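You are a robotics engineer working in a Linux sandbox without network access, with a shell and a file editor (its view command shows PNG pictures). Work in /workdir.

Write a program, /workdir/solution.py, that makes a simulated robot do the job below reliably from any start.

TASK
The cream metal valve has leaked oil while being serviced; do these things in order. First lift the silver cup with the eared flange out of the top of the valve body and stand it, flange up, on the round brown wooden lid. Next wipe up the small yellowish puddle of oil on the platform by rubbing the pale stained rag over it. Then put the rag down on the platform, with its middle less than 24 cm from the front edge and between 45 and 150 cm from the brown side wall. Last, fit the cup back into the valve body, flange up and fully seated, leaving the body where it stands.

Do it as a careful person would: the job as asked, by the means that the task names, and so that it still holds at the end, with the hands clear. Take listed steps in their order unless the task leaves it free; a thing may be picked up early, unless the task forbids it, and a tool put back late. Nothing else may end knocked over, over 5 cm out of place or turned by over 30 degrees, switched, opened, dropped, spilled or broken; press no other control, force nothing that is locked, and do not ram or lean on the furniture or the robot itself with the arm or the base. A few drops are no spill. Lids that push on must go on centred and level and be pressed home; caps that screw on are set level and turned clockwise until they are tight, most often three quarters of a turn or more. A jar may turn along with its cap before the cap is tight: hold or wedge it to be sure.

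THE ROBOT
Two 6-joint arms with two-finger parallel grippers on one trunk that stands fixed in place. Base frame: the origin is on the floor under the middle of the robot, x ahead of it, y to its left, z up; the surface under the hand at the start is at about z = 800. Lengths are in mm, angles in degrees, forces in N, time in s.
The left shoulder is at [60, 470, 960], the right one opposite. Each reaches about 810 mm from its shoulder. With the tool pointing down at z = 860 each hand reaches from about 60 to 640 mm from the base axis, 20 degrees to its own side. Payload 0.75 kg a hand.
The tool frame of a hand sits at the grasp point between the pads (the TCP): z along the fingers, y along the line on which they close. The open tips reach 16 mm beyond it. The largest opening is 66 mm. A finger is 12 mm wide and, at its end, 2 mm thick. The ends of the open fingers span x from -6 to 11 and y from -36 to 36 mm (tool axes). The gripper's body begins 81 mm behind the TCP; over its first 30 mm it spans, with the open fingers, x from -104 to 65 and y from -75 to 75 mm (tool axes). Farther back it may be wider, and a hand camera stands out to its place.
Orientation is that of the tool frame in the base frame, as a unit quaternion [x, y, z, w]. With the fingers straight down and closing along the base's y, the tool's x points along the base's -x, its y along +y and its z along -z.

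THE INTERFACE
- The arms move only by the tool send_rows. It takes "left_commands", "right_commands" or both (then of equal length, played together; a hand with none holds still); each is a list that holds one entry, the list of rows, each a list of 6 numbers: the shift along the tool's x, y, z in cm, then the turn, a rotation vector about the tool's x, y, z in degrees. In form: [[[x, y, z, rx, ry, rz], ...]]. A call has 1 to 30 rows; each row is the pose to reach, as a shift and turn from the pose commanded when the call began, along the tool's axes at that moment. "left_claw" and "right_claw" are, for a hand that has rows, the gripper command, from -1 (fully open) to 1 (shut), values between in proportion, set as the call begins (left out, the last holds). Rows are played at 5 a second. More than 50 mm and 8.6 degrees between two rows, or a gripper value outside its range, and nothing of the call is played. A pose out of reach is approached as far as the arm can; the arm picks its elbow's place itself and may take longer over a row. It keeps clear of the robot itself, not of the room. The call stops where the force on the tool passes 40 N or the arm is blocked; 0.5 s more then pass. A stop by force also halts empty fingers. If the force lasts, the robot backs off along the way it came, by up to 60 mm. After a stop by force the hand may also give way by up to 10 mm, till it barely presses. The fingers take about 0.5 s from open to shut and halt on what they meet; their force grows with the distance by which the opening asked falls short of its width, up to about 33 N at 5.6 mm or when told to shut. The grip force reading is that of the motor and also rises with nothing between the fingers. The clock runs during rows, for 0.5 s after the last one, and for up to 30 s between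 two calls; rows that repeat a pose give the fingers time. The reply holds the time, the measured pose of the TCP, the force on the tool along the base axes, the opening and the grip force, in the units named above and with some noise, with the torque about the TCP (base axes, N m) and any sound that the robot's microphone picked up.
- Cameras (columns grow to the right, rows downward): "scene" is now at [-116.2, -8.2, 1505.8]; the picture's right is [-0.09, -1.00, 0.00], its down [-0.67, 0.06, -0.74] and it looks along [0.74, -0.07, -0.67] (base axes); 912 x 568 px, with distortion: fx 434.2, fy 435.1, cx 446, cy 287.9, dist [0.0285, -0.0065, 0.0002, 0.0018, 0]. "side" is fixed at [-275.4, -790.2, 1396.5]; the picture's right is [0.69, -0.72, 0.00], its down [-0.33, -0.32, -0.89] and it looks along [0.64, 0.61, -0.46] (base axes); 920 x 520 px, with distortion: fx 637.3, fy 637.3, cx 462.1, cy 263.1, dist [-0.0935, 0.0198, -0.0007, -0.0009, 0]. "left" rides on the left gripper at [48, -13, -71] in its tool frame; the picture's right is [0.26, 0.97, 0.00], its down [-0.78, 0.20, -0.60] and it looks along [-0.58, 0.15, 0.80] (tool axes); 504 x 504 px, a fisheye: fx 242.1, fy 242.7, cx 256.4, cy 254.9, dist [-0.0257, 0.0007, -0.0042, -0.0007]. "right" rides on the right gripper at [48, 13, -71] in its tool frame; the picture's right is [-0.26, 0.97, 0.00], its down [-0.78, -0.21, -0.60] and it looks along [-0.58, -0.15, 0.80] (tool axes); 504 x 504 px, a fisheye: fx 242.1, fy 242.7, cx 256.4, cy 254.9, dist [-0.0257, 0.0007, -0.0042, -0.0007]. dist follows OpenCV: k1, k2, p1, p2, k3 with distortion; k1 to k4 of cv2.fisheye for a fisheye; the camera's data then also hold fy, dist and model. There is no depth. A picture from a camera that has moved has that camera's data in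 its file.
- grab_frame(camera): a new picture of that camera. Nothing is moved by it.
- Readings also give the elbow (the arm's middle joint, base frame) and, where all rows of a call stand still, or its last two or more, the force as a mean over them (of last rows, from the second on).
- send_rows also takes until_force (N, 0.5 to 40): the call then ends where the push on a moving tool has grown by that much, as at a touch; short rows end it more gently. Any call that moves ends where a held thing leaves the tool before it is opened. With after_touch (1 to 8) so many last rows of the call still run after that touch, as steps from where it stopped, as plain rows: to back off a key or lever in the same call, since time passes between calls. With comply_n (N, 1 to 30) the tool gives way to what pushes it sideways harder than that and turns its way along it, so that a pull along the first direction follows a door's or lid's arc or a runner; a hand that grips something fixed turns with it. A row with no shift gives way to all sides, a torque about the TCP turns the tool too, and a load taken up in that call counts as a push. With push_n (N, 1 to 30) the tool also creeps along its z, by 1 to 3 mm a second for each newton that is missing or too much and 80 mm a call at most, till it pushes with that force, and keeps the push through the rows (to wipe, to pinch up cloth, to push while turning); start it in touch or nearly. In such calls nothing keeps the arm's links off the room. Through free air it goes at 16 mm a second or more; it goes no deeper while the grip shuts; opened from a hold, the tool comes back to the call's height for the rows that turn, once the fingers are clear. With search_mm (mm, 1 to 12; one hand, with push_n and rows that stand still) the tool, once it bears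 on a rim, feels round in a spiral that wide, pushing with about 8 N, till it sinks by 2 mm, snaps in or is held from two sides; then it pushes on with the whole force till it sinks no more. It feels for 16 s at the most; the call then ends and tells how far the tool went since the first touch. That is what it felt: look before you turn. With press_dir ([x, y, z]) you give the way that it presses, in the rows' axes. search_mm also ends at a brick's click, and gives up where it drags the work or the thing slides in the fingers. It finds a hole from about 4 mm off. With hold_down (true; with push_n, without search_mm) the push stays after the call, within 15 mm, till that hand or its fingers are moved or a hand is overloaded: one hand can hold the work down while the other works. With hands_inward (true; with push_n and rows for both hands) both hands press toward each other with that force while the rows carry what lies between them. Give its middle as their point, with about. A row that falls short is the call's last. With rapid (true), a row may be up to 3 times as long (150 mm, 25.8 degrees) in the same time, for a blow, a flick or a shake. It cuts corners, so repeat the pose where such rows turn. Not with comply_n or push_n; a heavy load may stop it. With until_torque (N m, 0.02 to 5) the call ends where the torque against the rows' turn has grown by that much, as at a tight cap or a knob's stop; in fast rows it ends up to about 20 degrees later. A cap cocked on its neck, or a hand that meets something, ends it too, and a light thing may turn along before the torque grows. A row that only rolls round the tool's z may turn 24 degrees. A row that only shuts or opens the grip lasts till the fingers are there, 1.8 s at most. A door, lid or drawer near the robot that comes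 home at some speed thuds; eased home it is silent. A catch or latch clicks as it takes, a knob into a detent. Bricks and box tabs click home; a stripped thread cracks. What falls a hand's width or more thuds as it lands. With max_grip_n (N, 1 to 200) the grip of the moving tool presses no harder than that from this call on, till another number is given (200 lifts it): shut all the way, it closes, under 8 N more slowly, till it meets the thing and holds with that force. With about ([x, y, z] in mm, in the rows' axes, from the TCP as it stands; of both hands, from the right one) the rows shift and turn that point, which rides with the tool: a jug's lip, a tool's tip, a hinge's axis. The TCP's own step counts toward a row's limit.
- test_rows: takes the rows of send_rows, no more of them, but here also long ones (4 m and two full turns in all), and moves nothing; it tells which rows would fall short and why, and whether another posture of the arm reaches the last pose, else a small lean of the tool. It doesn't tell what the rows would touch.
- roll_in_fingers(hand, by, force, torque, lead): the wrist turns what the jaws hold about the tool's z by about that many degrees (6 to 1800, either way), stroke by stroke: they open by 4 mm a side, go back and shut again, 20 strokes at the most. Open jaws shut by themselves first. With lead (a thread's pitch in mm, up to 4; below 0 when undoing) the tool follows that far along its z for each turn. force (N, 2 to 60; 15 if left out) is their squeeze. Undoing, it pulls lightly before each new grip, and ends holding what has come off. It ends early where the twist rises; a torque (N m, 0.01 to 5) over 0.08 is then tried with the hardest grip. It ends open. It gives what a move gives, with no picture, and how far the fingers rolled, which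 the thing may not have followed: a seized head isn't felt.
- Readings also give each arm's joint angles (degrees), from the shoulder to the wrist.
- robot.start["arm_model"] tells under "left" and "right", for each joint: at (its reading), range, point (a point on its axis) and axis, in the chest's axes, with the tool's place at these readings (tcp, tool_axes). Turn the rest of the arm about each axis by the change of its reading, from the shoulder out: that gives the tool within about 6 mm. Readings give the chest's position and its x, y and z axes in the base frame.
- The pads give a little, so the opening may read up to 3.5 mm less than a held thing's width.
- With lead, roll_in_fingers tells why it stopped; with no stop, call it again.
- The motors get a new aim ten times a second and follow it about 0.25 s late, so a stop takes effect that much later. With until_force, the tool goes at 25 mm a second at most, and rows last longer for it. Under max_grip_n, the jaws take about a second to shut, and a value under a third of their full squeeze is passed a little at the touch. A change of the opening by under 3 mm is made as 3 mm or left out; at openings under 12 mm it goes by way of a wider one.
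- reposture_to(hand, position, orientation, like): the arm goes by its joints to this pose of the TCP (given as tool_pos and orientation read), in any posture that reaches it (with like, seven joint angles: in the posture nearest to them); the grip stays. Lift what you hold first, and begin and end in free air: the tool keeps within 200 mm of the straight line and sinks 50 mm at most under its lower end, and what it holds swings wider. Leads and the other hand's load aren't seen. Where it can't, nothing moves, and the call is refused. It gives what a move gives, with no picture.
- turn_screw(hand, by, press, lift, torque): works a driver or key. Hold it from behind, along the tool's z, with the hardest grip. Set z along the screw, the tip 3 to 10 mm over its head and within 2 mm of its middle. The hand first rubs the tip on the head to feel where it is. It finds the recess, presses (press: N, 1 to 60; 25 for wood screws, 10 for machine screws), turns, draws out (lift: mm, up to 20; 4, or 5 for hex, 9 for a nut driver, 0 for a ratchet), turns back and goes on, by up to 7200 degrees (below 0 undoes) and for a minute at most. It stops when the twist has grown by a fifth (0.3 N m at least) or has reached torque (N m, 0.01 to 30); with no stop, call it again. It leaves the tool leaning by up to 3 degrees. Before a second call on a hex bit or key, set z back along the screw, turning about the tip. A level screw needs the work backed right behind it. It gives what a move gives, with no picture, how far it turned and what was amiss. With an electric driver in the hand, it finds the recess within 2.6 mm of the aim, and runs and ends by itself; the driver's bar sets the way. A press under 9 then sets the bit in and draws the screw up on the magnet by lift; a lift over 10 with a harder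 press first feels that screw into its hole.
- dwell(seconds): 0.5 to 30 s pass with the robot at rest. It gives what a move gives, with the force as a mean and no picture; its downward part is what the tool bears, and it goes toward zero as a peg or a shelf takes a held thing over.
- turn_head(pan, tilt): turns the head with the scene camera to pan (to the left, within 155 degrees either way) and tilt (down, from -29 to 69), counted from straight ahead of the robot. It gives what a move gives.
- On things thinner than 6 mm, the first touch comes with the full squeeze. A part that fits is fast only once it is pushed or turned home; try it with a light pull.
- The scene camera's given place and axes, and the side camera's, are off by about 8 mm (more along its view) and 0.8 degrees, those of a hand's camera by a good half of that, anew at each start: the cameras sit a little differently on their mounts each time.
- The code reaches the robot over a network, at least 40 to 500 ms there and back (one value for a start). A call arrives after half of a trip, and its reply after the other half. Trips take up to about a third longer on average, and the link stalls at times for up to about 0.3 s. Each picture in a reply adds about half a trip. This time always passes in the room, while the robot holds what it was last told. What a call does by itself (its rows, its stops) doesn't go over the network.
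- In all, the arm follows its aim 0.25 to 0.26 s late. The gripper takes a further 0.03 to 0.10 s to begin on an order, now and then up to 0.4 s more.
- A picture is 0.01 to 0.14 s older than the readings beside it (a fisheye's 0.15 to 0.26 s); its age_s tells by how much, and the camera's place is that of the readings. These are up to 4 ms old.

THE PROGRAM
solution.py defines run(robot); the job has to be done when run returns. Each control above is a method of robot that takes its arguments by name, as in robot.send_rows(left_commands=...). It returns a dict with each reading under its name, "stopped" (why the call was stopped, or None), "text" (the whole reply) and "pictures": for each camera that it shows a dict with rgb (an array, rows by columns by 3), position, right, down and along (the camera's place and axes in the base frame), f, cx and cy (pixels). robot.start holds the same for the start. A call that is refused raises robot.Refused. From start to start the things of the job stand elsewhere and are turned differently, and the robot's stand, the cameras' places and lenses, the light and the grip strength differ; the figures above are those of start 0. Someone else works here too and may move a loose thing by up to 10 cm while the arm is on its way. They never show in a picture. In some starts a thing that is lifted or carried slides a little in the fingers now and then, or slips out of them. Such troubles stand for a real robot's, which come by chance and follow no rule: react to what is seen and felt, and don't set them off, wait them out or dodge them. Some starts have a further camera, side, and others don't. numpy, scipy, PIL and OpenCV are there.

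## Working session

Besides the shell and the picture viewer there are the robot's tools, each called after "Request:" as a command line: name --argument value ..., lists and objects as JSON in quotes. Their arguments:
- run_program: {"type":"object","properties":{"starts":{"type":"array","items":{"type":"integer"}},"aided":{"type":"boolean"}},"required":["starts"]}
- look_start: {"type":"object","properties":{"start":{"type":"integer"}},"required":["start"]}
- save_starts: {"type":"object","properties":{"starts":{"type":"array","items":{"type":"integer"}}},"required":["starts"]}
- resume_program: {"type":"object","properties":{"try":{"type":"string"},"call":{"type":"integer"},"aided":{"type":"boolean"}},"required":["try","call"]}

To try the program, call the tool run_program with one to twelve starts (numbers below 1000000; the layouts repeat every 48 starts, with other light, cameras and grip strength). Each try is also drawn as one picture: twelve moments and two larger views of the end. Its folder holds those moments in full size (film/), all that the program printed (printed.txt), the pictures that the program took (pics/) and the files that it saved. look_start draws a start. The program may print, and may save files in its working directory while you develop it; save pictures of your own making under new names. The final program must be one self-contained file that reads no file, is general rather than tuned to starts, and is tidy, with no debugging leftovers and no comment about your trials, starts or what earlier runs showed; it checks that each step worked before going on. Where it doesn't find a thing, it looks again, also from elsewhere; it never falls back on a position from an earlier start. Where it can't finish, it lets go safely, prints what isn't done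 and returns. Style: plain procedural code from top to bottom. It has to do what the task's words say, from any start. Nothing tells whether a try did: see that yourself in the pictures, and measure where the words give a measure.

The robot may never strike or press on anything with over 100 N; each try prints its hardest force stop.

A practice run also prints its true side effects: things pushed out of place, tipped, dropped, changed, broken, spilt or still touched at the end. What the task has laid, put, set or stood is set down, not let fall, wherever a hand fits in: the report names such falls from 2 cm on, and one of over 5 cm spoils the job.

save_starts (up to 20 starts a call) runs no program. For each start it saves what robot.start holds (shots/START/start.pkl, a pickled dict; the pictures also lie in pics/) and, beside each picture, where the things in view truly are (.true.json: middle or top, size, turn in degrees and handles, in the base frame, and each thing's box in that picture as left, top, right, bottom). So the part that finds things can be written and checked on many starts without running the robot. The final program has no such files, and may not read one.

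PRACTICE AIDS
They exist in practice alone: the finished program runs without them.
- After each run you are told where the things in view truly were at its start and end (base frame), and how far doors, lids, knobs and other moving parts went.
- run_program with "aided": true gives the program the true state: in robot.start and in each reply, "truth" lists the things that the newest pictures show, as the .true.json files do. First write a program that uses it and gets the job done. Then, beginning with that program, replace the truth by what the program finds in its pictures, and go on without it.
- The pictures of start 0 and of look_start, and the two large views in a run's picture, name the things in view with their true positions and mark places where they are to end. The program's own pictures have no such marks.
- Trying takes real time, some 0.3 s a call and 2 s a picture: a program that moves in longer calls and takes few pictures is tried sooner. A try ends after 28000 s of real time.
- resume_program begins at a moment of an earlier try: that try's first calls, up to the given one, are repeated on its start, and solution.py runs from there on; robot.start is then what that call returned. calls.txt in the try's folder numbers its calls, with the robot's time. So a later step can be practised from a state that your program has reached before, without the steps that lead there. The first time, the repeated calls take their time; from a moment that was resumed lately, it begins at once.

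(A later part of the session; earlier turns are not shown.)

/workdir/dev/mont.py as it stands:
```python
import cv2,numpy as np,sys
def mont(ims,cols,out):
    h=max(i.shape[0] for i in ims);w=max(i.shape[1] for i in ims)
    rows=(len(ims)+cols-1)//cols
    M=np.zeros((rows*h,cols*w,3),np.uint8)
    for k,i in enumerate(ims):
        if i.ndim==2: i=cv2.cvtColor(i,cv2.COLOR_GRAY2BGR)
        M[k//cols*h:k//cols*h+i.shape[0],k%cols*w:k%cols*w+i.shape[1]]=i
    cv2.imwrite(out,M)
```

View /workdir/dev/m.png

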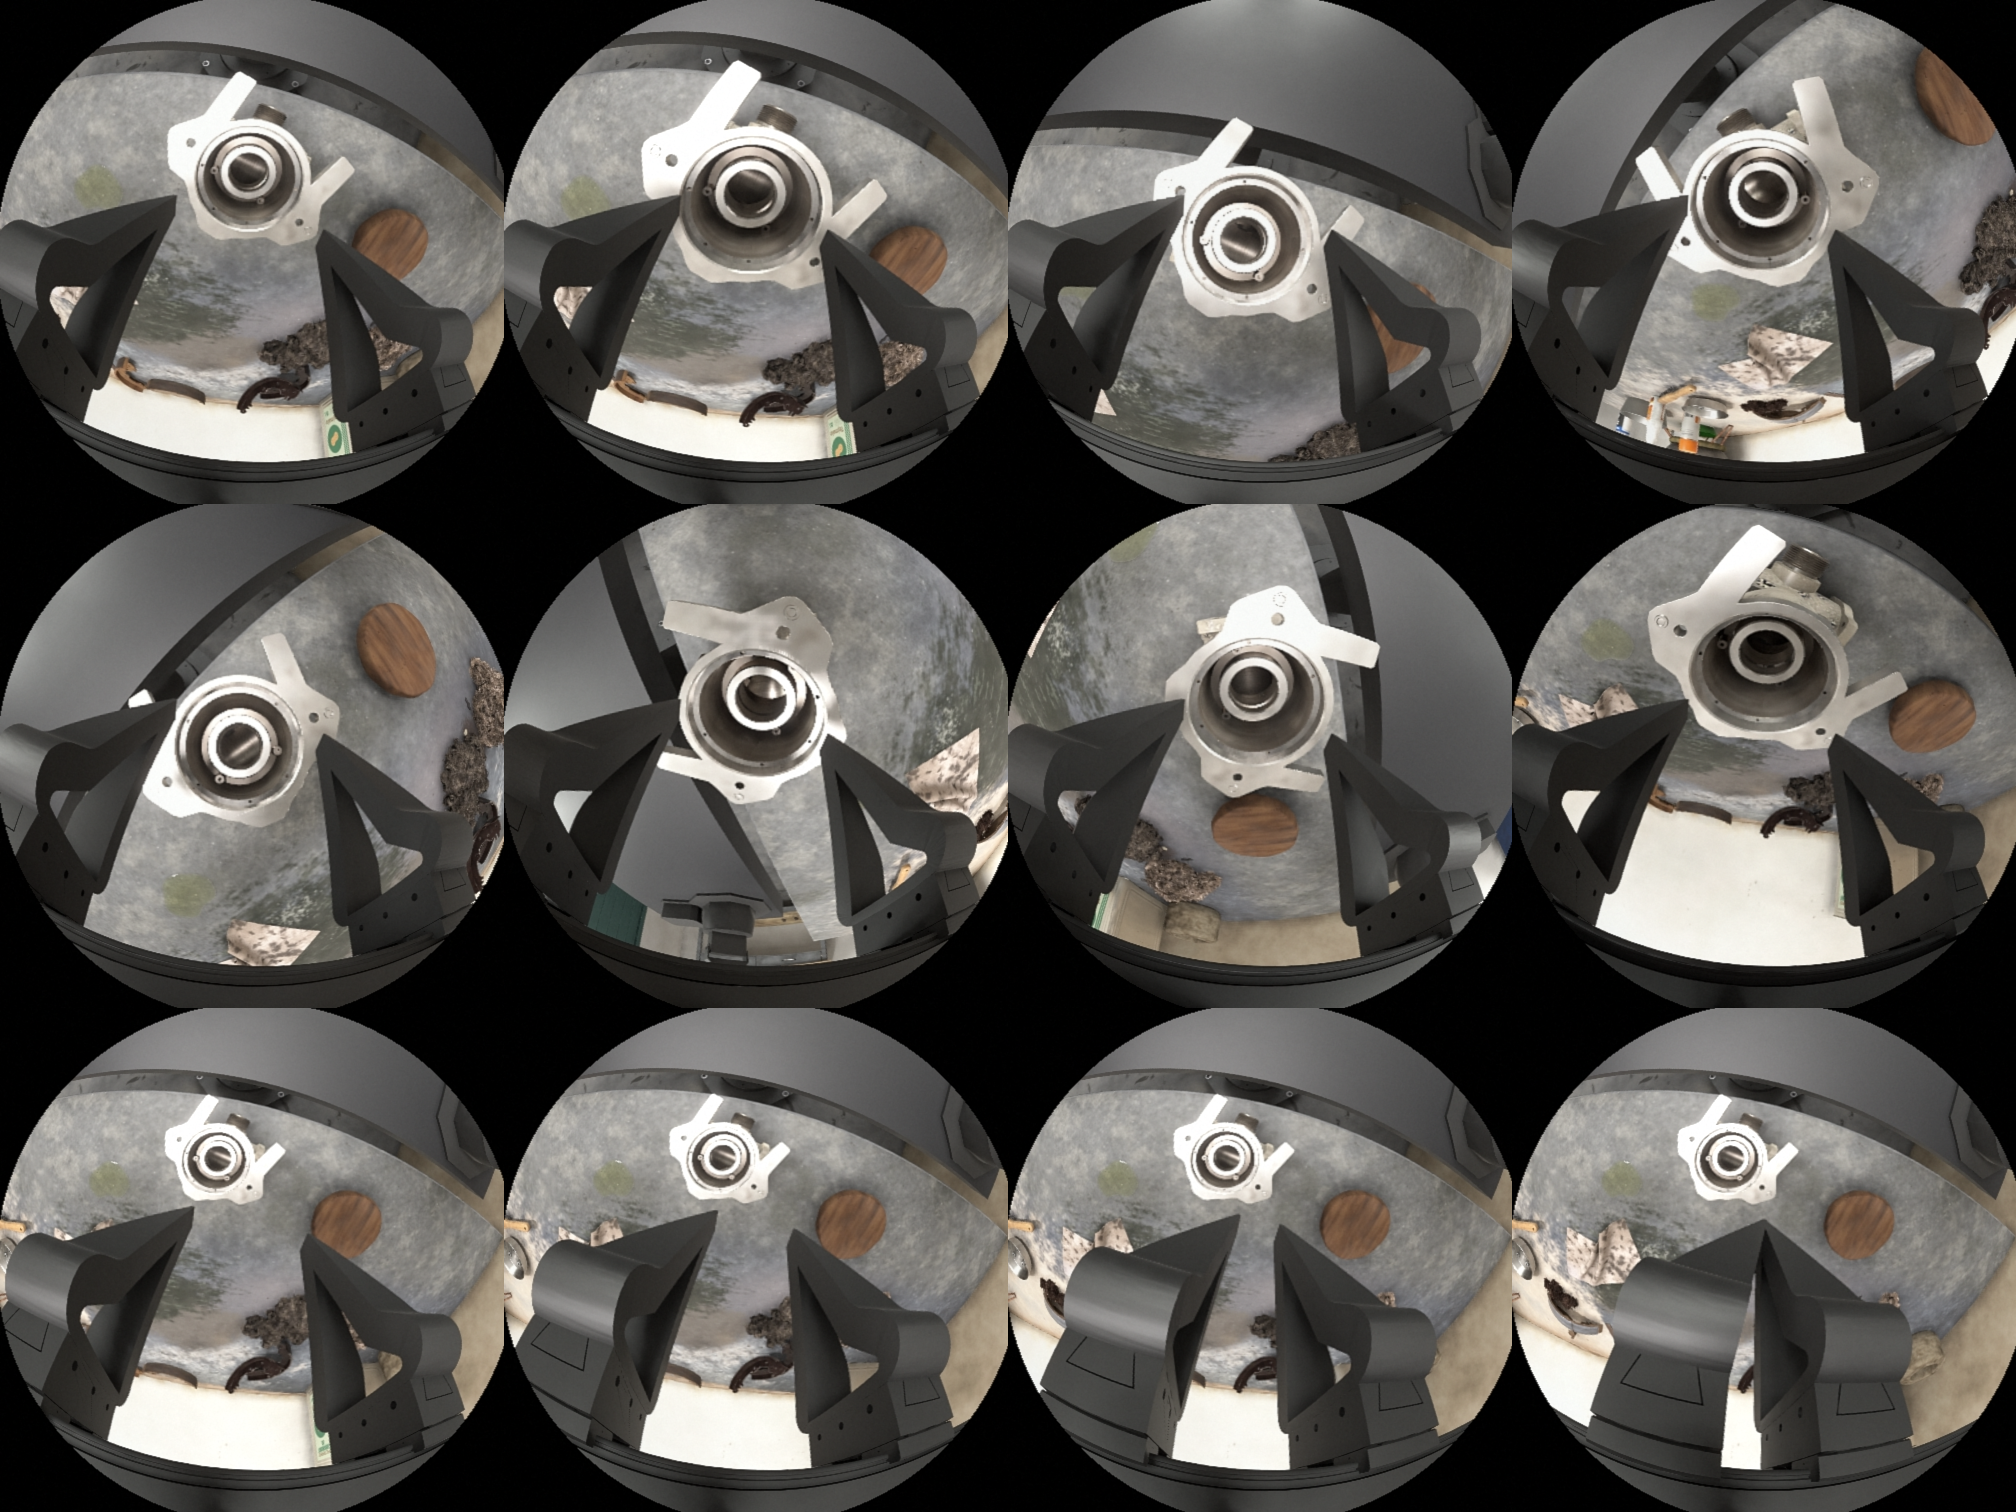

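```bash
cd /workdir/dev; cat > geo.py <<'E'
import numpy as np, cv2, pickle
from scipy.spatial.transform import Rotation as Rot
def axes(c): 
    R=np.stack([c['right'],c['down'],c['along']],1).astype(float)
    u,s,vt=np.linalg.svd(R); return u@vt
def pix(c,P):
    P=np.asarray(P,float); x,y,z=P[...,0],P[...,1],P[...,2]; k=c['dist']
    if c['model']=='fisheye':
        r=np.hypot(x,y)+1e-9; t=np.arctan2(r,z); t2=t*t
        s=t*(1+t2*(k[0]+t2*(k[1]+t2*(k[2]+t2*k[3]))))/r
        a,b=x*s,y*s
    else:
        z=np.maximum(z,1e-3); a,b=x/z,y/z; r2=a*a+b*b
        g=1+r2*(k[0]+r2*(k[1]+r2*k[4]))
        a,b=a*g+2*k[2]*a*b+k[3]*(r2+2*a*a), b*g+k[2]*(r2+2*b*b)+2*k[3]*a*b
    return np.stack([c['f']*a+c['cx'],c['fy']*b+c['cy']],-1)
def ray(c,uv):
    uv=np.asarray(uv,float); a=(uv[...,0]-c['cx'])/c['f']; b=(uv[...,1]-c['cy'])/c['fy']; k=c['dist']
    if c['model']=='fisheye':
        d=np.hypot(a,b)+1e-9; t=d.copy()
        for _ in range(12):
            t2=t*t; t=d/(1+t2*(k[0]+t2*(k[1]+t2*(k[2]+t2*k[3]))))
        return np.stack([a/d*np.sin(t),b/d*np.sin(t),np.cos(t)],-1)
    x,y=a.copy(),b.copy()
    for _ in range(12):
        r2=x*x+y*y; g=1+r2*(k[0]+r2*(k[1]+r2*k[4]))
        x,y=(a-2*k[2]*x*y-k[3]*(r2+2*x*x))/g,(b-k[2]*(r2+2*y*y)-2*k[3]*x*y)/g
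    v=np.stack([x,y,np.ones_like(x)],-1); return v/np.linalg.norm(v,axis=-1,keepdims=True)
def proj(c,P): return pix(c,(np.asarray(P,float)-c['position'])@axes(c))
def L(run,n): return pickle.load(open(f'/workdir/runs/{run}/{n}.pkl','rb'))
def grid(im,x0,y0,s,st=20):
    im=im.copy()
    for x in range((x0//st+1)*st,x0+im.shape[1]//s,st):
        X=int((x-x0+.5)*s); cv2.line(im,(X,0),(X,12),(0,0,255),1); cv2.putText(im,str(x),(X+2,22),0,.4,(0,0,255))
    for y in range((y0//st+1)*st,y0+im.shape[0]//s,st):
        Y=int((y-y0+.5)*s); cv2.line(im,(0,Y),(12,Y),(0,0,255),1); cv2.putText(im,str(y),(14,Y),0,.4,(0,0,255))
    return im
E
python3 -c "
from mont import *
from geo import *
ims=[]
for k in [3,7,4,6]:
    im=L('003_start0',f'v{k}')['rgb'][:,:,::-1]
    y0={3:55,7:10,4:100,6:65}[k]
    ims.append(cv2.resize(im[y0:y0+250,115:400],None,fx=3,fy=3,interpolation=cv2.INTER_CUBIC))
mont(ims,2,'m.png')
"
```

```text
(no output)
```

View /workdir/dev/m.png

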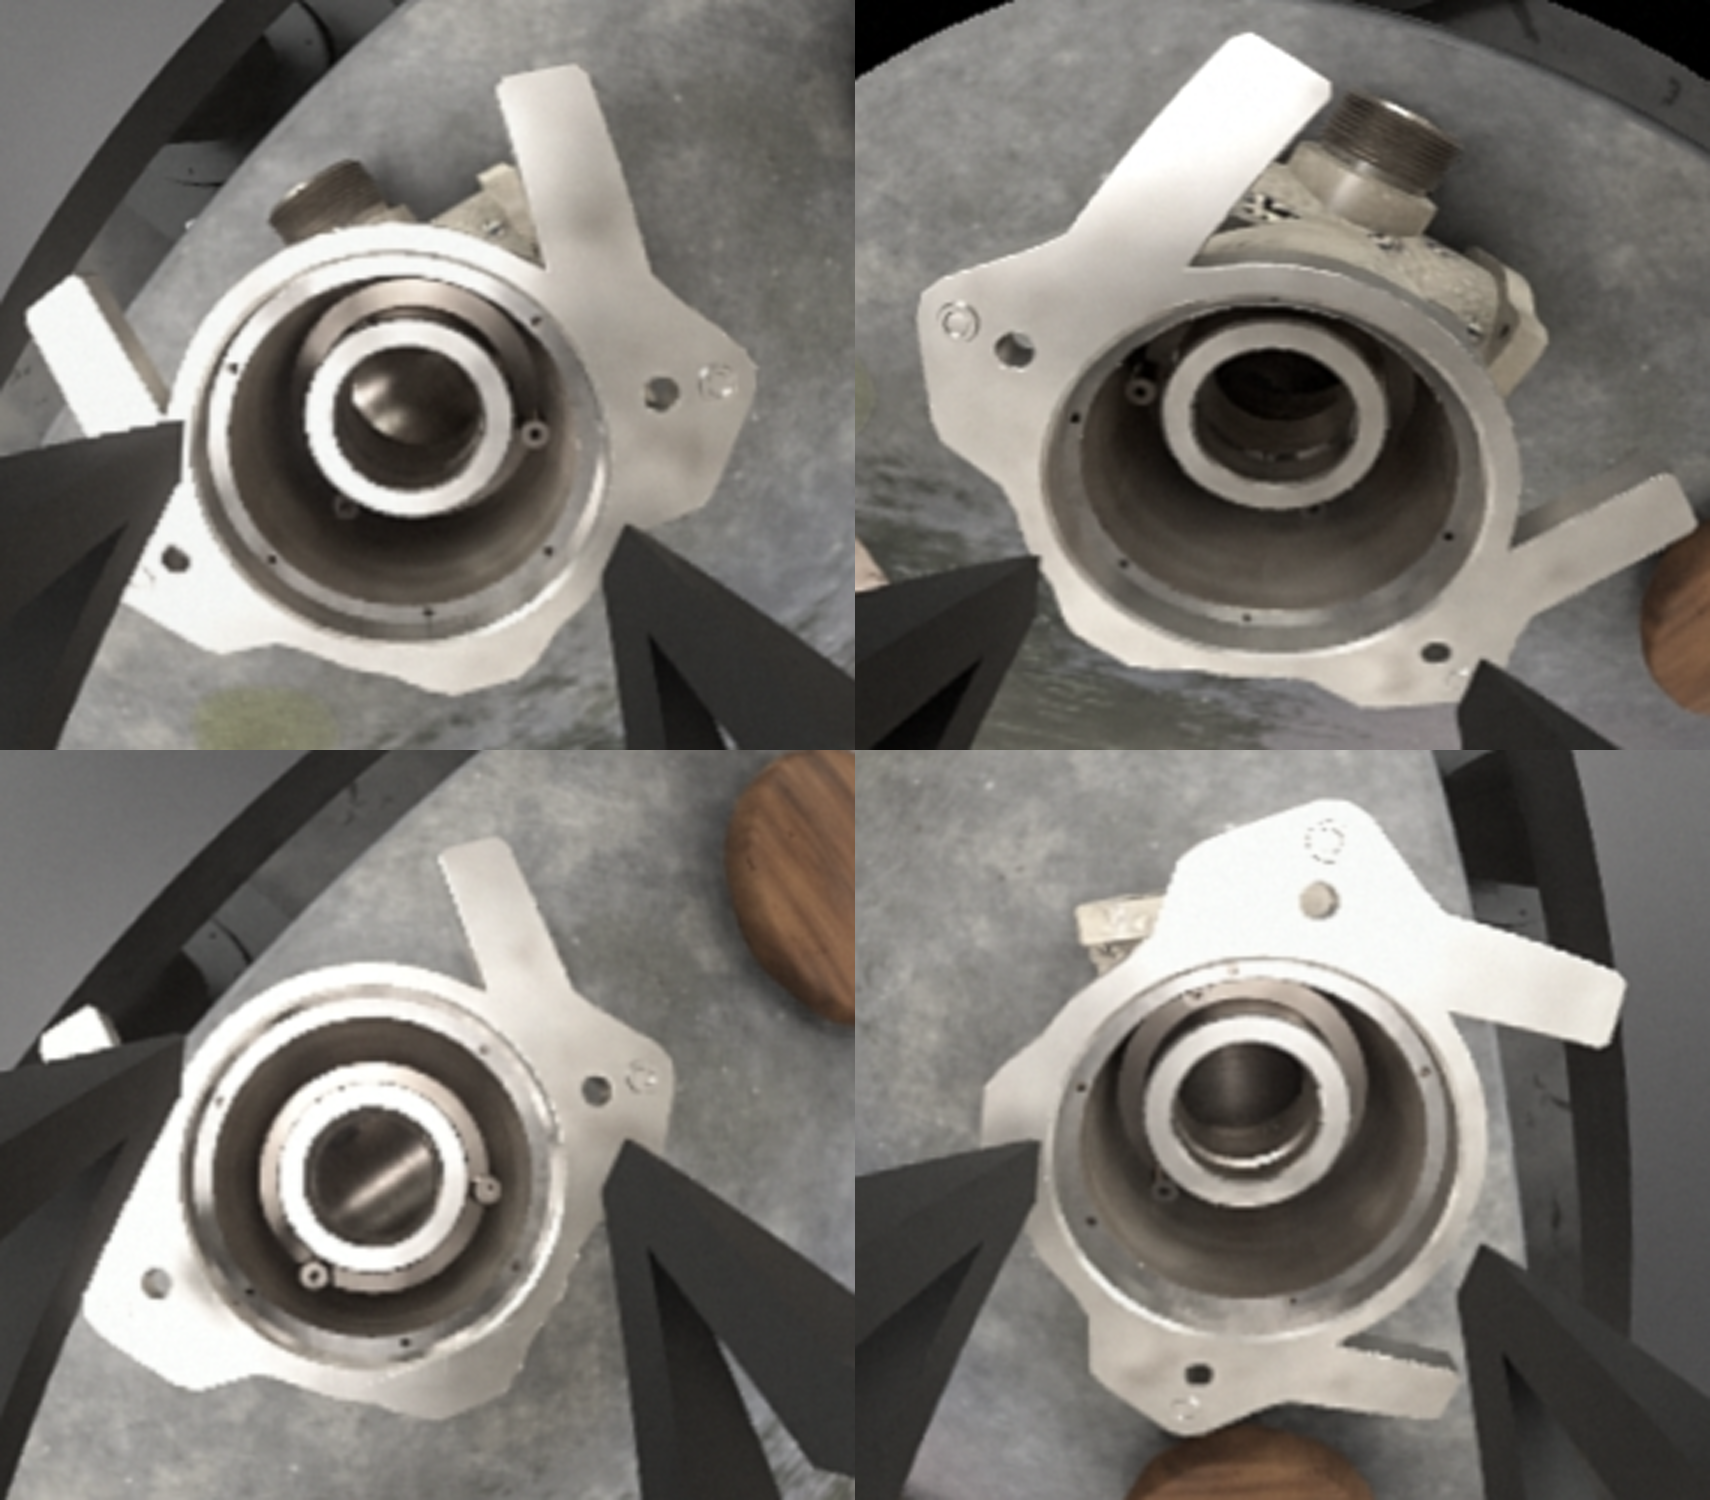

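```bash
cd /workdir/dev; cat > ba.py <<'E'
from geo import *; from mont import *
from scipy.optimize import least_squares
obs={3:((0,0,55),dict(Rti=(499,79),Rto=(582,64),Rri=(548,270),Rro=(653,278),Rh=(660,394),Rm=(716,381),Rc=(707,503),Lh=(176,559),Lc=(218,653),Lto=(26,314),Lti=(74,276),Lri=(167,415))),
7:((855,0,10),dict(Lto=(1243,32),Lti=(1333,83),Lri=(1187,267),Lro=(1069,235),Lh=(1013,349),Lm=(958,321),Lc=(940,441),Rh=(1435,652),Rri=(1509,548),Rti=(1673,474),Rto=(1697,525),Rro=(1532,619),Rc=(1360,705))),
4:((0,750,100),dict(Rti=(439,854),Rto=(505,838),Rri=(486,992),Rro=(577,994),Rh=(596,1090),Rm=(642,1077),Lh=(156,1283),Lc=(194,1390))),
6:((855,750,65),dict(Lto=(1626,978),Lti=(1607,1047),Lri=(1450,1010),Lro=(1447,912),Lh=(1319,899),Lm=(1324,841),Lc=(1179,860),Rh=(1199,1373),Rm=(1187,1409),Rc=(1090,1368),Rri=(1338,1346),Rti=(1459,1374),Rto=(1446,1418),Rro=(1287,1400)))}
init=dict(ti=(38,-56),to=(52,-52),ri=(32,-22),ro=(47,-19),h=(45,0),m=(56,0),c=(52,22))
names=[s+k for s in 'LR' for k in init]
P0=np.array([[init[n[1:]][0]*(1 if n[0]=='L' else -1),init[n[1:]][1]] for n in names],float)
cams={k:L('003_start0',f'v{k}') for k in obs}
UV={k:{n:((u-o[0]+.5)/3-.5+115,(v-o[1]+.5)/3-.5+o[2]) for n,(u,v) in d.items()} for k,(o,d) in obs.items()}
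x0=list(P0.ravel())
Rc=Rot.from_euler('z',-117,degrees=True).as_matrix()
for k in obs:
    c=cams[k]; x0+=list(Rot.from_matrix(axes(c).T@Rc).as_rotvec())+list(axes(c).T@(np.array([284,60,933])-c['position']))
def res(x):
    P=np.c_[x[:28].reshape(-1,2),np.zeros(14)]; r=[]
    for i,k in enumerate(obs):
        w=x[28+6*i:34+6*i]; Q=Rot.from_rotvec(w[:3]).apply(P)+w[3:]
        uv=pix(cams[k],Q)
        for n,o in UV[k].items(): r+=list(uv[names.index(n)]-o)
    r+=list(100*(P[names.index('Lh'),:2]-[46,0]))+list(100*(P[names.index('Rh'),:2]-[-46,0]))
    return np.array(r)
s=least_squares(res,x0); print(np.sqrt(np.mean(s.fun**2)))
for n,p in zip(names,s.x[:28].reshape(-1,2)): print(n,p.round(1))
ims=[];poses={}
for i,k in enumerate(obs):
    w=s.x[28+6*i:34+6*i]; c=cams[k]; R=Rot.from_rotvec(w[:3]).as_matrix(); poses[k]=(R,w[3:])
    Rw=axes(c)@R; print(k,(c['position']+axes(c)@w[3:]).round(1),Rw[:,2].round(3),np.degrees(np.arctan2(Rw[1,0],Rw[0,0])).round(1))
    g=(np.arange(840)-420)/6; X,Y=np.meshgrid(g,-g)
    uv=pix(c,np.stack([X,Y,0*X],-1)@R.T+w[3:]).astype(np.float32)
    im=cv2.remap(c['rgb'][:,:,::-1],uv[...,0],uv[...,1],cv2.INTER_CUBIC)
    for a in range(-70,70,10):
        for b in range(-70,70,10): cv2.circle(im,(420+6*a,420-6*b),2 if a and b else 3,(0,0,255) if a and b else (255,0,0),-1)
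    ims.append(im)
mont(ims,2,'m.png'); pickle.dump(poses,open('poses0.pkl','wb'))
E
python3 ba.py
```

```text
0.5136006405063963
Lti [ 38.1 -55.9]
Lto [ 50.6 -54.5]
Lri [ 34.  -25.3]
Lro [ 49.5 -19.7]
Lh [46. -0.]
Lm [55.5  1.3]
Lc [48.  21.8]
Rti [-37.7 -56.2]
Rto [-50.8 -55.6]
Rri [-34.1 -25.4]
Rro [-50.4 -19.2]
Rh [-46.  -0.]
Rm [-56.1   0.8]
Rc [-49.3  22.2]
3 [284.3  54.6 930.2] [-0.105  0.045  0.993] -114.5
7 [290.7  54.6 933.5] [-0.108  0.034  0.994] -119.3
4 [282.6  56.9 928.9] [-0.126  0.049  0.991] -114.5
6 [289.9  59.7 930.9] [-0.099  0.027  0.995] -118.9
```

View /workdir/dev/m.png

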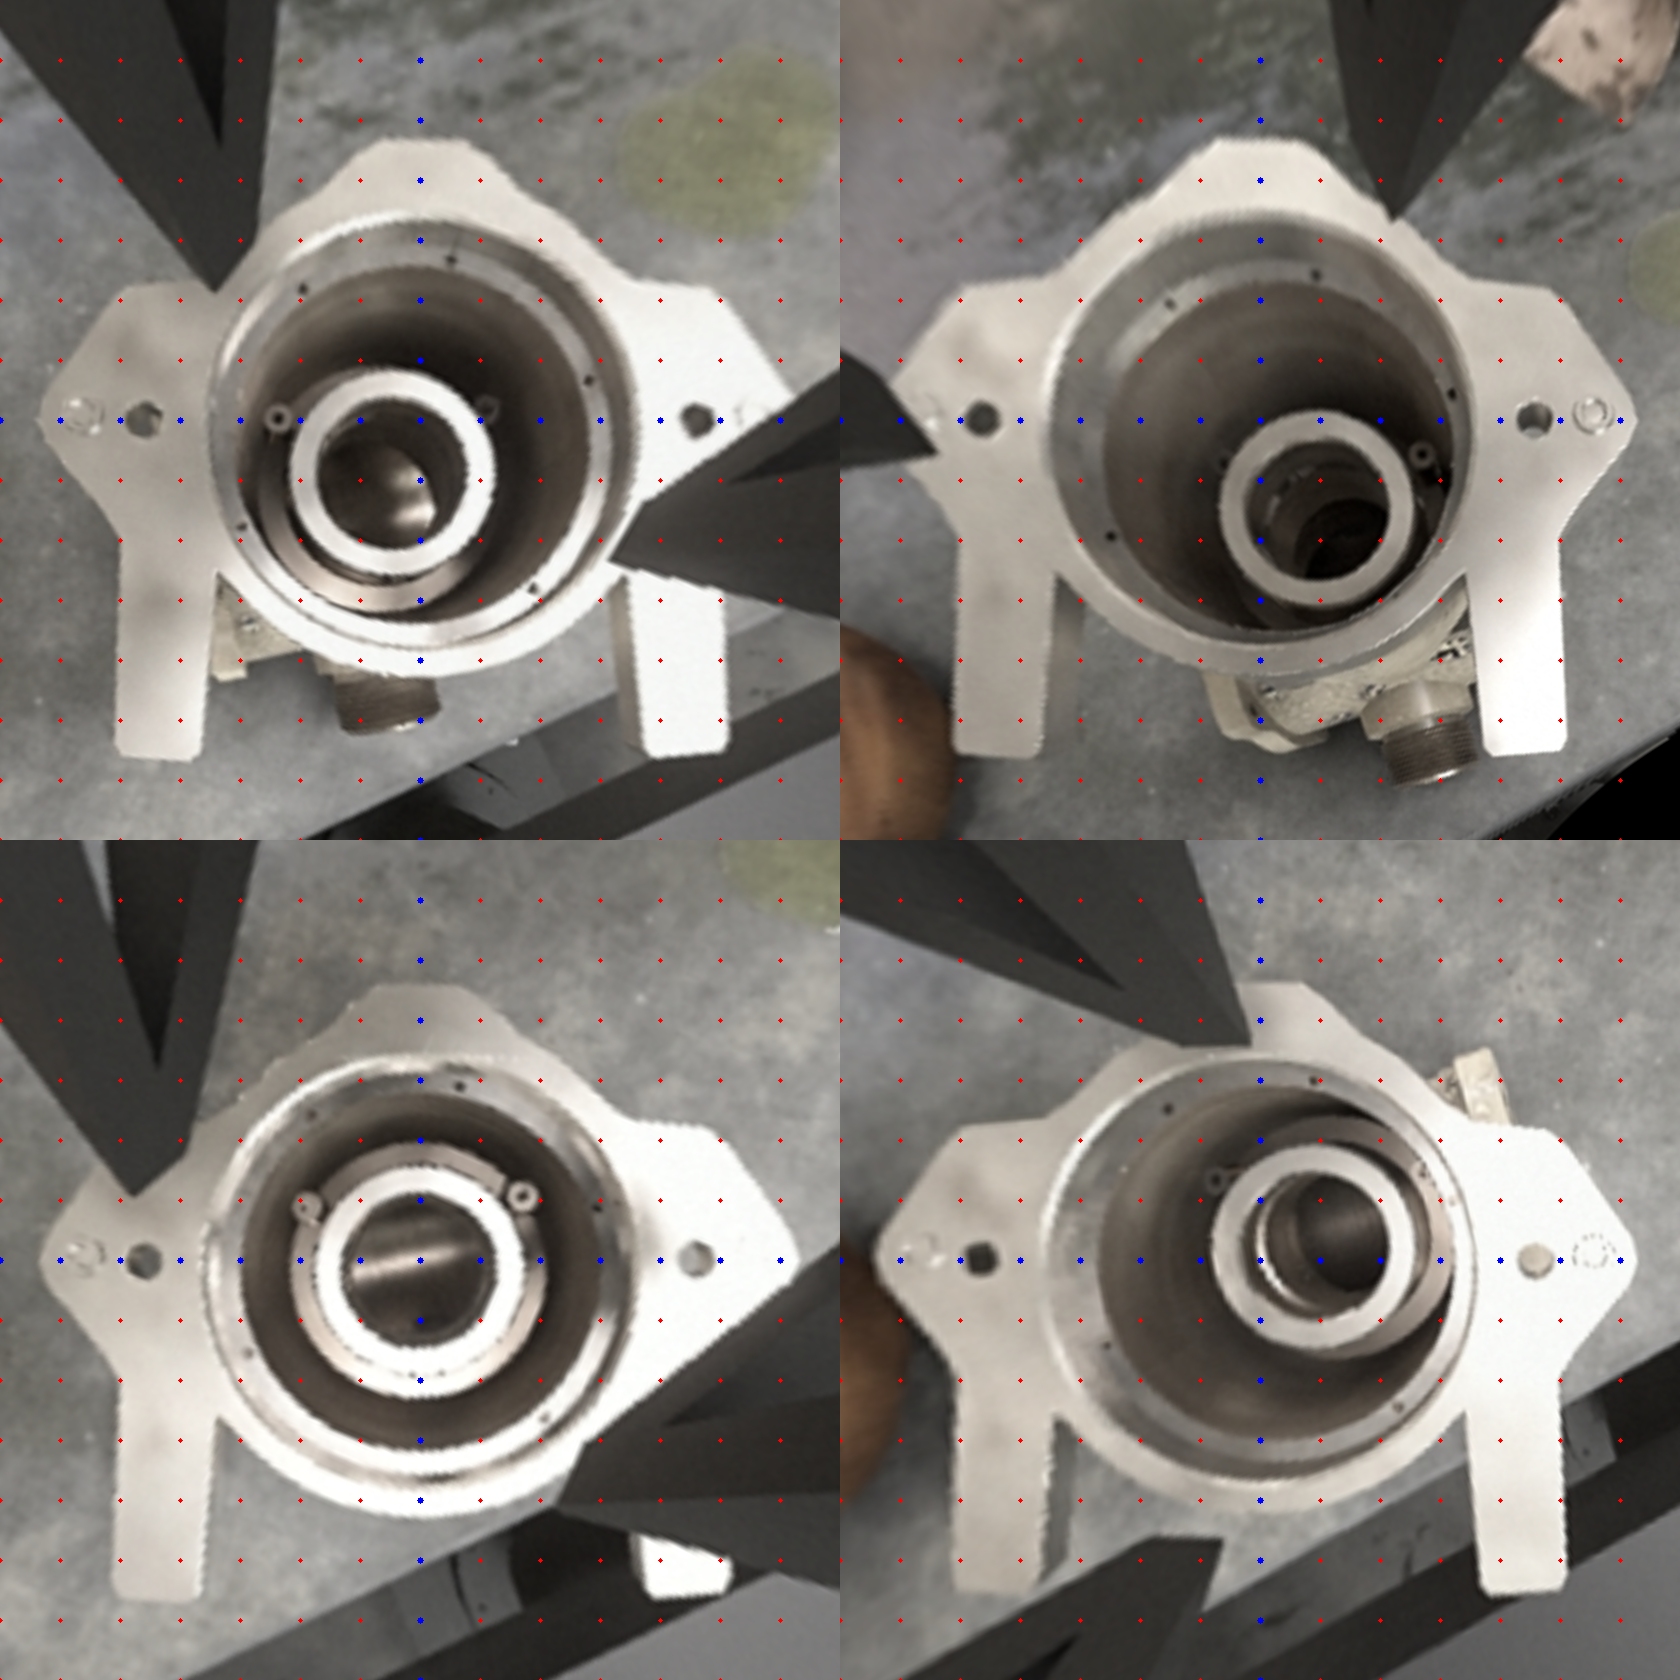

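```bash
cd /workdir/dev; cat > circ.py <<'E'
from geo import *
from scipy.ndimage import map_coordinates as mc, gaussian_filter as gf
from scipy.optimize import minimize
poses=pickle.load(open('poses0.pkl','rb'))
cams={k:L('003_start0',f'v{k}') for k in poses}
G={k:gf(np.log(c['rgb'].mean(2)+10),0.6) for k,c in cams.items()}
a=np.linspace(0,2*np.pi,120,endpoint=False)
def sc(r,z,x0=0,y0=-1):
    t=0
    for k,(R,p) in poses.items():
        v=[]
        for rr in (r-.6,r+.6):
            uv=pix(cams[k],np.c_[x0+rr*np.cos(a),y0+rr*np.sin(a),z+0*a]@R.T+p*1.009)
            v.append(mc(G[k],uv.T[::-1],order=1))
        t+=np.mean(np.tanh((v[1]-v[0])*3))
    return t/4
rs=np.arange(10,40,.5); zs=np.arange(-60,2,1.)
M=np.array([[sc(r,z) for r in rs] for z in zs])
from scipy.ndimage import maximum_filter
A=np.abs(M); pk=np.argwhere((A==maximum_filter(A,(7,5)))&(A>.15))
for i,j in pk:
    s=np.sign(M[i,j]); o=minimize(lambda x:-s*sc(*x),[rs[j],zs[i],0.01,-1],method='Nelder-Mead'); print(o.x.round(2),(-s*o.fun).round(2))
E
python3 circ.py
```

```text
[ 19.28 -60.2   -0.17  -3.08] 0.42
[ 1.926e+01 -6.006e+01 -1.000e-02 -3.120e+00] 0.42
[ 16.66 -50.72   3.58   1.43] 0.39
[ 19.3  -60.34  -0.16  -3.07] 0.42
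[ 28.01 -41.92  -0.33  -1.68] -0.55
[ 14.16 -35.46  -0.27  -0.73] 0.49
[ 3.562e+01 -2.593e+01 -2.000e-02 -2.290e+00] 0.31
[ 30.19 -27.47  -0.62  -1.75] 0.36
[ 15.63 -28.74  -0.34  -1.74] 0.94
[ 21.01 -27.19  -0.25  -1.82] -0.86
[ 3.562e+01 -2.593e+01 -2.000e-02 -2.300e+00] 0.31
[ 30.55 -22.21  -0.9   -1.83] 0.39
[ 23.3  -14.33  -0.2   -1.84] -0.29
[ 2.705e+01 -1.000e+01  1.000e-02 -6.600e-01] 0.2
[31.85 -7.74 -0.13 -1.89] 0.72
[28.07 -1.2   0.63 -1.47] 0.29
[13.   -1.64 -0.36 -1.75] 0.27
[35.55  0.43  1.   -1.84] 0.53
```

```bash
cd /workdir/dev; python3 -c "
from mont import *
from geo import *
ims=[]
for n in ['open','claw0','claw0.5','claw1']:
    c=L('003_start0',n)
    im=(255*(c['rgb'][:,:,::-1]/255.)**.6).astype(np.uint8)
    im=cv2.resize(im[170:440,70:420],None,fx=3,fy=3,interpolation=cv2.INTER_CUBIC)
    rd=c['read']; p=np.array(rd['left_tool_pos']); R=Rot.from_quat(rd['left_orientation']).as_matrix(); o=rd['left_opening']/2
    print(R.T@(c['position']-p), (R.T@axes(c)).round(3).T)
    for s in (-1,1):
        for P in [(6,o*s,16),(-6,o*s,16),(0,o*s,0)]:
            u,v=proj(c,p+R@P); cv2.circle(im,(int((u-70+.5)*3),int((v-170+.5)*3)),2,(0,0,255),-1)
    ims.append(grid(im,70,170,3))
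mont(ims[:2],2,'m.png')
"
```

```text
[ 48.16855349 -11.78930814 -70.93837233] [[ 0.255  0.967  0.   ]
 [-0.774  0.205 -0.599]
 [-0.579  0.153  0.801]]
[ 48.12610191 -11.78983015 -70.93397084] [[ 0.256  0.967  0.001]
 [-0.775  0.205 -0.598]
 [-0.579  0.153  0.801]]
[ 48.02723252 -11.93035664 -71.11083973] [[ 0.255  0.967 -0.001]
 [-0.775  0.204 -0.598]
 [-0.578  0.153  0.802]]
[ 48.04493422 -11.92628443 -71.0151254 ] [[ 0.257  0.966 -0.001]
 [-0.774  0.206 -0.598]
 [-0.578  0.154  0.801]]
```

View /workdir/dev/m.png

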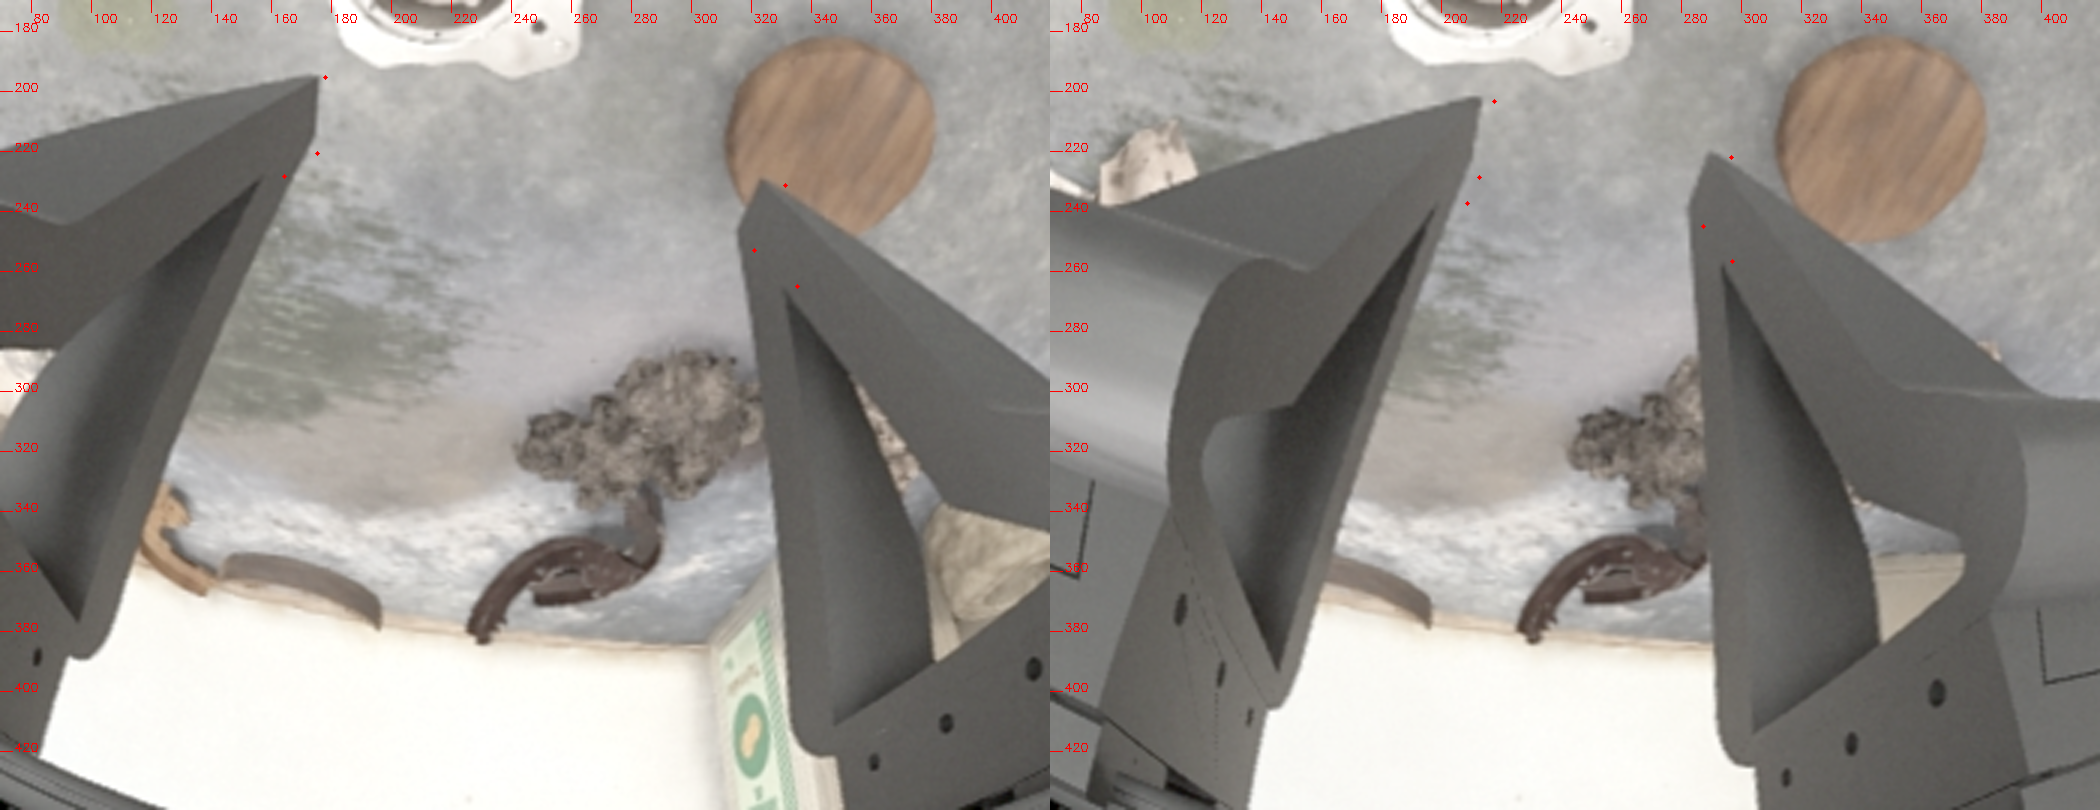

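```bash
cd /workdir/dev; cat > fing.py <<'E'
from geo import *; from mont import *
from scipy.optimize import least_squares
from scipy.ndimage import map_coordinates as mc, gaussian_filter as gf
def mount(c,rd,h):
    p=np.array(rd[h+'_tool_pos']); R=Rot.from_quat(rd[h+'_orientation']).as_matrix()
    return R.T@axes(c), R.T@(c['position']-p)
for s in range(8):
    d=pickle.load(open(f'../shots/{s}/start.pkl','rb'))
    print(s,[ (mount(d['pictures'][h],d,h)[1].round(1), d['pictures'][h]['f']) for h in ('left','right')], d['left_tool_pos'], d['right_tool_pos'], d['pictures']['scene']['position'])
# triangulate from the two openings
a=L('003_start0','open'); b=L('003_start0','claw0')
f=lambda u,v,t: ((u-1050*t+.5)/3-.5+70,(v+.5)/3-.5+170)
R,t=mount(a,a['read'],'left')
for nm,s,p,q in [('tip+',-1,(318,75),(1481,97)),('tip-',-1,(315,133),(1474,155)),('tip+',1,(762,180),(1709,153)),('tip-',1,(738,231),(1689,208)),('holeapex',-1,(262,175),(1437,203)),('holeapex',1,(785,288),(1722,262)),('holebase',-1,(80,622),(1280,675)),('holebase',1,(836,724),(1753,735)),('knee',-1,(68,224),(1308,272)),('knee',1,(988,405),(1895,385))]:
    A=[];B=[]
    for c,uv in ((a,f(*p,0)),(b,f(*q,1))):
        d=R@ray(c,uv); o=t-[0,s*c['read']['left_opening']/2,0]; M=np.eye(3)-np.outer(d,d); A.append(M);B.append(M@o)
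    print(nm,s,np.linalg.lstsq(np.vstack(A),np.hstack(B),rcond=None)[0].round(1))
E
python3 fing.py
```

```text
0 [(array([ 48.2, -11.8, -70.9]), 242.1), (array([ 48.8,  13.7, -71. ]), 242.1)] [274.2, 95.2, 1109.1] [305.2, -180.4, 1119.9] [-116.2   -8.2 1505.8]
1 [(array([ 48.5, -11.8, -71.1]), 242.1), (array([ 48.8,  13.8, -71.2]), 242.1)] [279.3, 79.8, 1063.4] [346.6, -234.8, 1064.5] [-126.9   12.9 1490.6]
2 [(array([ 48.5, -12.9, -71.4]), 242.1), (array([ 48.4,  12.3, -71.3]), 242.1)] [275.4, 91.0, 1062.7] [324.2, -143.0, 1064.4] [-128.7  -12.3 1488.3]
3 [(array([ 48.7, -12.2, -71.3]), 242.1), (array([ 48.6,  13.4, -71.1]), 242.1)] [287.4, 43.6, 1061.9] [301.2, -186.7, 1107.3] [-121.1   -5.7 1497.5]
4 [(array([ 47.6, -12.6, -71.3]), 242.1), (array([ 47.2,  12.9, -71.3]), 242.1)] [282.1, 69.2, 1062.9] [314.7, -162.1, 1063.9] [-1.2680e+02  1.1000e+00  1.4895e+03]
5 [(array([ 48.2, -13.6, -71.1]), 242.1), (array([ 48.1,  12.2, -71.1]), 242.1)] [277.1, 87.0, 1109.3] [271.9, -99.8, 1064.6] [-119.9  -21.4 1503.5]
6 [(array([ 47.7, -12.4, -71. ]), 242.1), (array([ 47.6,  13.2, -71.2]), 242.1)] [289.0, 32.4, 1063.4] [380.6, -356.9, 1094.5] [-130.2   -7.9 1486.1]
7 [(array([ 49. , -12.1, -70.9]), 242.1), (array([ 48.7,  13. , -71.3]), 242.1)] [280.2, 77.3, 1063.2] [268.8, -109.5, 1063.4] [-120.9   -9.1 1498.3]
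tip+ -1 [ 4.  -2.1 20.3]
tip- -1 [-4.9 -1.5 19.7]
tip+ 1 [ 3.9 -2.  19.7]
tip- 1 [-6.1 -1.7 20.4]
holeapex -1 [-2.5 -3.8  2.6]
holeapex 1 [-1.7 -0.5  1.6]
holebase -1 [-21.8  -9.  -50.7]
holebase 1 [-20.5   4.8 -51.4]
knee -1 [ 14.2  -8.3 -33.2]
knee 1 [ 15.4   3.5 -34.5]
```

```bash
cd /workdir/dev; cat > fing2.py <<'E'
from geo import *; from mont import *
from scipy.optimize import least_squares
from scipy.ndimage import map_coordinates as mc, gaussian_filter as gf
def mount(c,rd,h):
    p=np.array(rd[h+'_tool_pos']); R=Rot.from_quat(rd[h+'_orientation']).as_matrix()
    return R.T@axes(c), R.T@(c['position']-p)
# model: tip half width, outer edge start, outer edge end, inner edge end
m=np.array([4.7, 4.7,0.8, 17.,22., -22.,6.3])
def model(m,o):
    P=[];T=[]
    for s in (-1,1):
        for a,b,n,l0,l1 in [((m[3],m[4],-30),(m[1],m[2],16),20,0,.95),((m[0],0,16),(-m[0],0,16),8,.15,.85),((-m[0],0,16),(m[5],m[6],-50),25,.04,1)]:
            a=np.array(a,float);b=np.array(b,float); a[1]=s*(a[1]+o/2); b[1]=s*(b[1]+o/2)
            for l in np.linspace(l0,l1,n): P.append(a+(b-a)*l); T.append(s*(b-a)/np.linalg.norm(b-a))
    return np.array(P),np.array(T)
def edges(g,uv,n,reach):
    t=np.arange(-reach-1,reach+1.01,.5)
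    q=uv[:,None]+n[:,None]*t[None,:,None]
    v=mc(g,[q[...,1],q[...,0]],order=1,mode='nearest'); d=v[:,4:]-v[:,:-4]; t=t[2:-2]
    i=np.clip(np.argmax(d*(1-.3*(t/reach)**2),1),1,len(t)-2); k=np.arange(len(i))
    a,b,c=d[k,i-1],d[k,i],d[k,i+1]
    return t[i]+.5*np.clip((c-a)/(2*np.maximum(2*b-a-c,1e-6)),-1,1), b
sets=[]
for s in range(36):
    d=pickle.load(open(f'../shots/{s}/start.pkl','rb'))
    for h in ('left','right'): sets.append([(d['pictures'][h],d,h)])
sets.append([(c,c['read'],'left') for c in [L('003_start0',n) for n in ['open','claw-0.5','claw0','claw0.5']]])
V=[[dict(c=c,o=rd[h+'_opening'],M=mount(c,rd,h),g=gf(np.sqrt(c['rgb'].mean(2)),.7)) for c,rd,h in st] for st in sets]
X=np.zeros((len(V),6))
def uvn(v,m,x):
    P,T=model(m,v['o']); R=Rot.from_rotvec(x[3:],degrees=True).as_matrix()@v['M'][0]; t=v['M'][1]+x[:3]
    uv=pix(v['c'],(P-t)@R); d=pix(v['c'],(P+.1*T-t)@R)-uv; d/=np.linalg.norm(d,axis=1,keepdims=True)
    return uv,np.c_[-d[:,1],d[:,0]]
def r1(vs,m,x):
    return np.concatenate([((uvn(v,m,x)[0]-v['q'])*v['n']).sum(1)*v['w'] for v in vs]+[x[:3]/3*.5,x[3:]/.3*.5])
for reach in (20,12,6,3,3):
    for i,vs in enumerate(V):
        for v in vs:
            uv,n=uvn(v,m,X[i]); off,st=edges(v['g'],uv,n,reach); v['q']=uv+n*off[:,None]; v['n']=n; v['w']=np.clip(st/1.,0,1)
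    for it in range(3):
        # Gauss-Newton with Schur complement
        H=np.zeros((7,7)); b=np.zeros(7); keep=[]
        for i,vs in enumerate(V):
            r=r1(vs,m,X[i]); w=1/np.sqrt(1+(r/(reach/6))**2); w[-6:]=1
            if len(vs)>1: w[:-6]*=3
            Jx=np.stack([(r1(vs,m,X[i]+e*.01)-r)/.01 for e in np.eye(6)],1)*w[:,None]; Jm=np.stack([(r1(vs,m+e*.01,X[i])-r)/.01 for e in np.eye(7)],1)*w[:,None]; r=r*w
            A=np.linalg.pinv(Jx); Jr=Jm-Jx@(A@Jm); H+=Jr.T@Jr; b+=Jr.T@r; keep.append((A,Jm,r))
        dm=-np.linalg.solve(H+np.eye(7)*1,b); m=m+dm
        for i,(A,Jm,r) in enumerate(keep): X[i]-=A@(r+Jm@dm)
    print(reach,m.round(2),X.mean(0).round(2),X.std(0).round(2),np.median([np.median(np.abs(r1(vs,m,X[i]))) for i,vs in enumerate(V)]))
print(X[0].round(2),X[-1].round(2),np.abs(X).max(0))
print(np.sort([np.percentile(np.abs(r1(vs,m,X[i])),80) for i,vs in enumerate(V)]).round(2))
E
python3 fing2.py
```

```text
20 [ -0.4   10.35   3.11  19.55  23.28 -23.82   7.04] [ 2.03  0.42  0.9  -0.07  0.02  0.09] [3.64 3.23 4.76 0.55 0.38 1.15] 0.21950678030147844
12 [  0.57   6.69  -0.41  16.56  17.84 -22.63   5.88] [-0.22  0.34 -6.6  -0.14 -0.06  0.06] [3.36 3.35 4.84 0.52 0.32 1.07] 0.1797780311978927
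6 [  1.48   8.1    1.87  17.64  21.42 -25.2    6.55] [-0.38  0.36 -0.05 -0.1  -0.    0.04] [3.41 2.88 4.68 0.34 0.29 0.62] 0.1306477070180242
3 [  1.32   8.38   2.26  17.73  21.83 -25.22   6.65] [-0.08  0.31  0.01 -0.11  0.    0.01] [3.43 2.73 4.56 0.27 0.25 0.41] 0.11143638136836158
3 [  1.24   8.51   2.15  17.81  21.83 -25.11   6.64] [-0.03  0.29  0.02 -0.12  0.   -0.01] [3.44 2.68 4.41 0.26 0.24 0.34] 0.09955065713851424
[ 4.52  1.73 -5.23 -0.03  0.36 -0.06] [ 4.52  2.19 -5.18  0.09  0.4   0.12] [ 7.51261263  6.23098545 11.02298625  0.96300381  0.58762297  1.74723475]
[0.14 0.16 0.17 0.17 0.18 0.18 0.18 0.19 0.19 0.2  0.2  0.2  0.2  0.2
 0.21 0.21 0.21 0.21 0.22 0.22 0.22 0.22 0.22 0.22 0.23 0.23 0.23 0.23
 0.23 0.24 0.24 0.24 0.24 0.24 0.24 0.25 0.25 0.25 0.25 0.25 0.25 0.25
 0.25 0.25 0.26 0.26 0.26 0.26 0.26 0.26 0.26 0.26 0.27 0.27 0.27 0.27
 0.28 0.28 0.28 0.28 0.29 0.29 0.31 0.32 0.32 0.32 0.32 0.33 0.33 0.38
 0.6  1.02 1.04]
```

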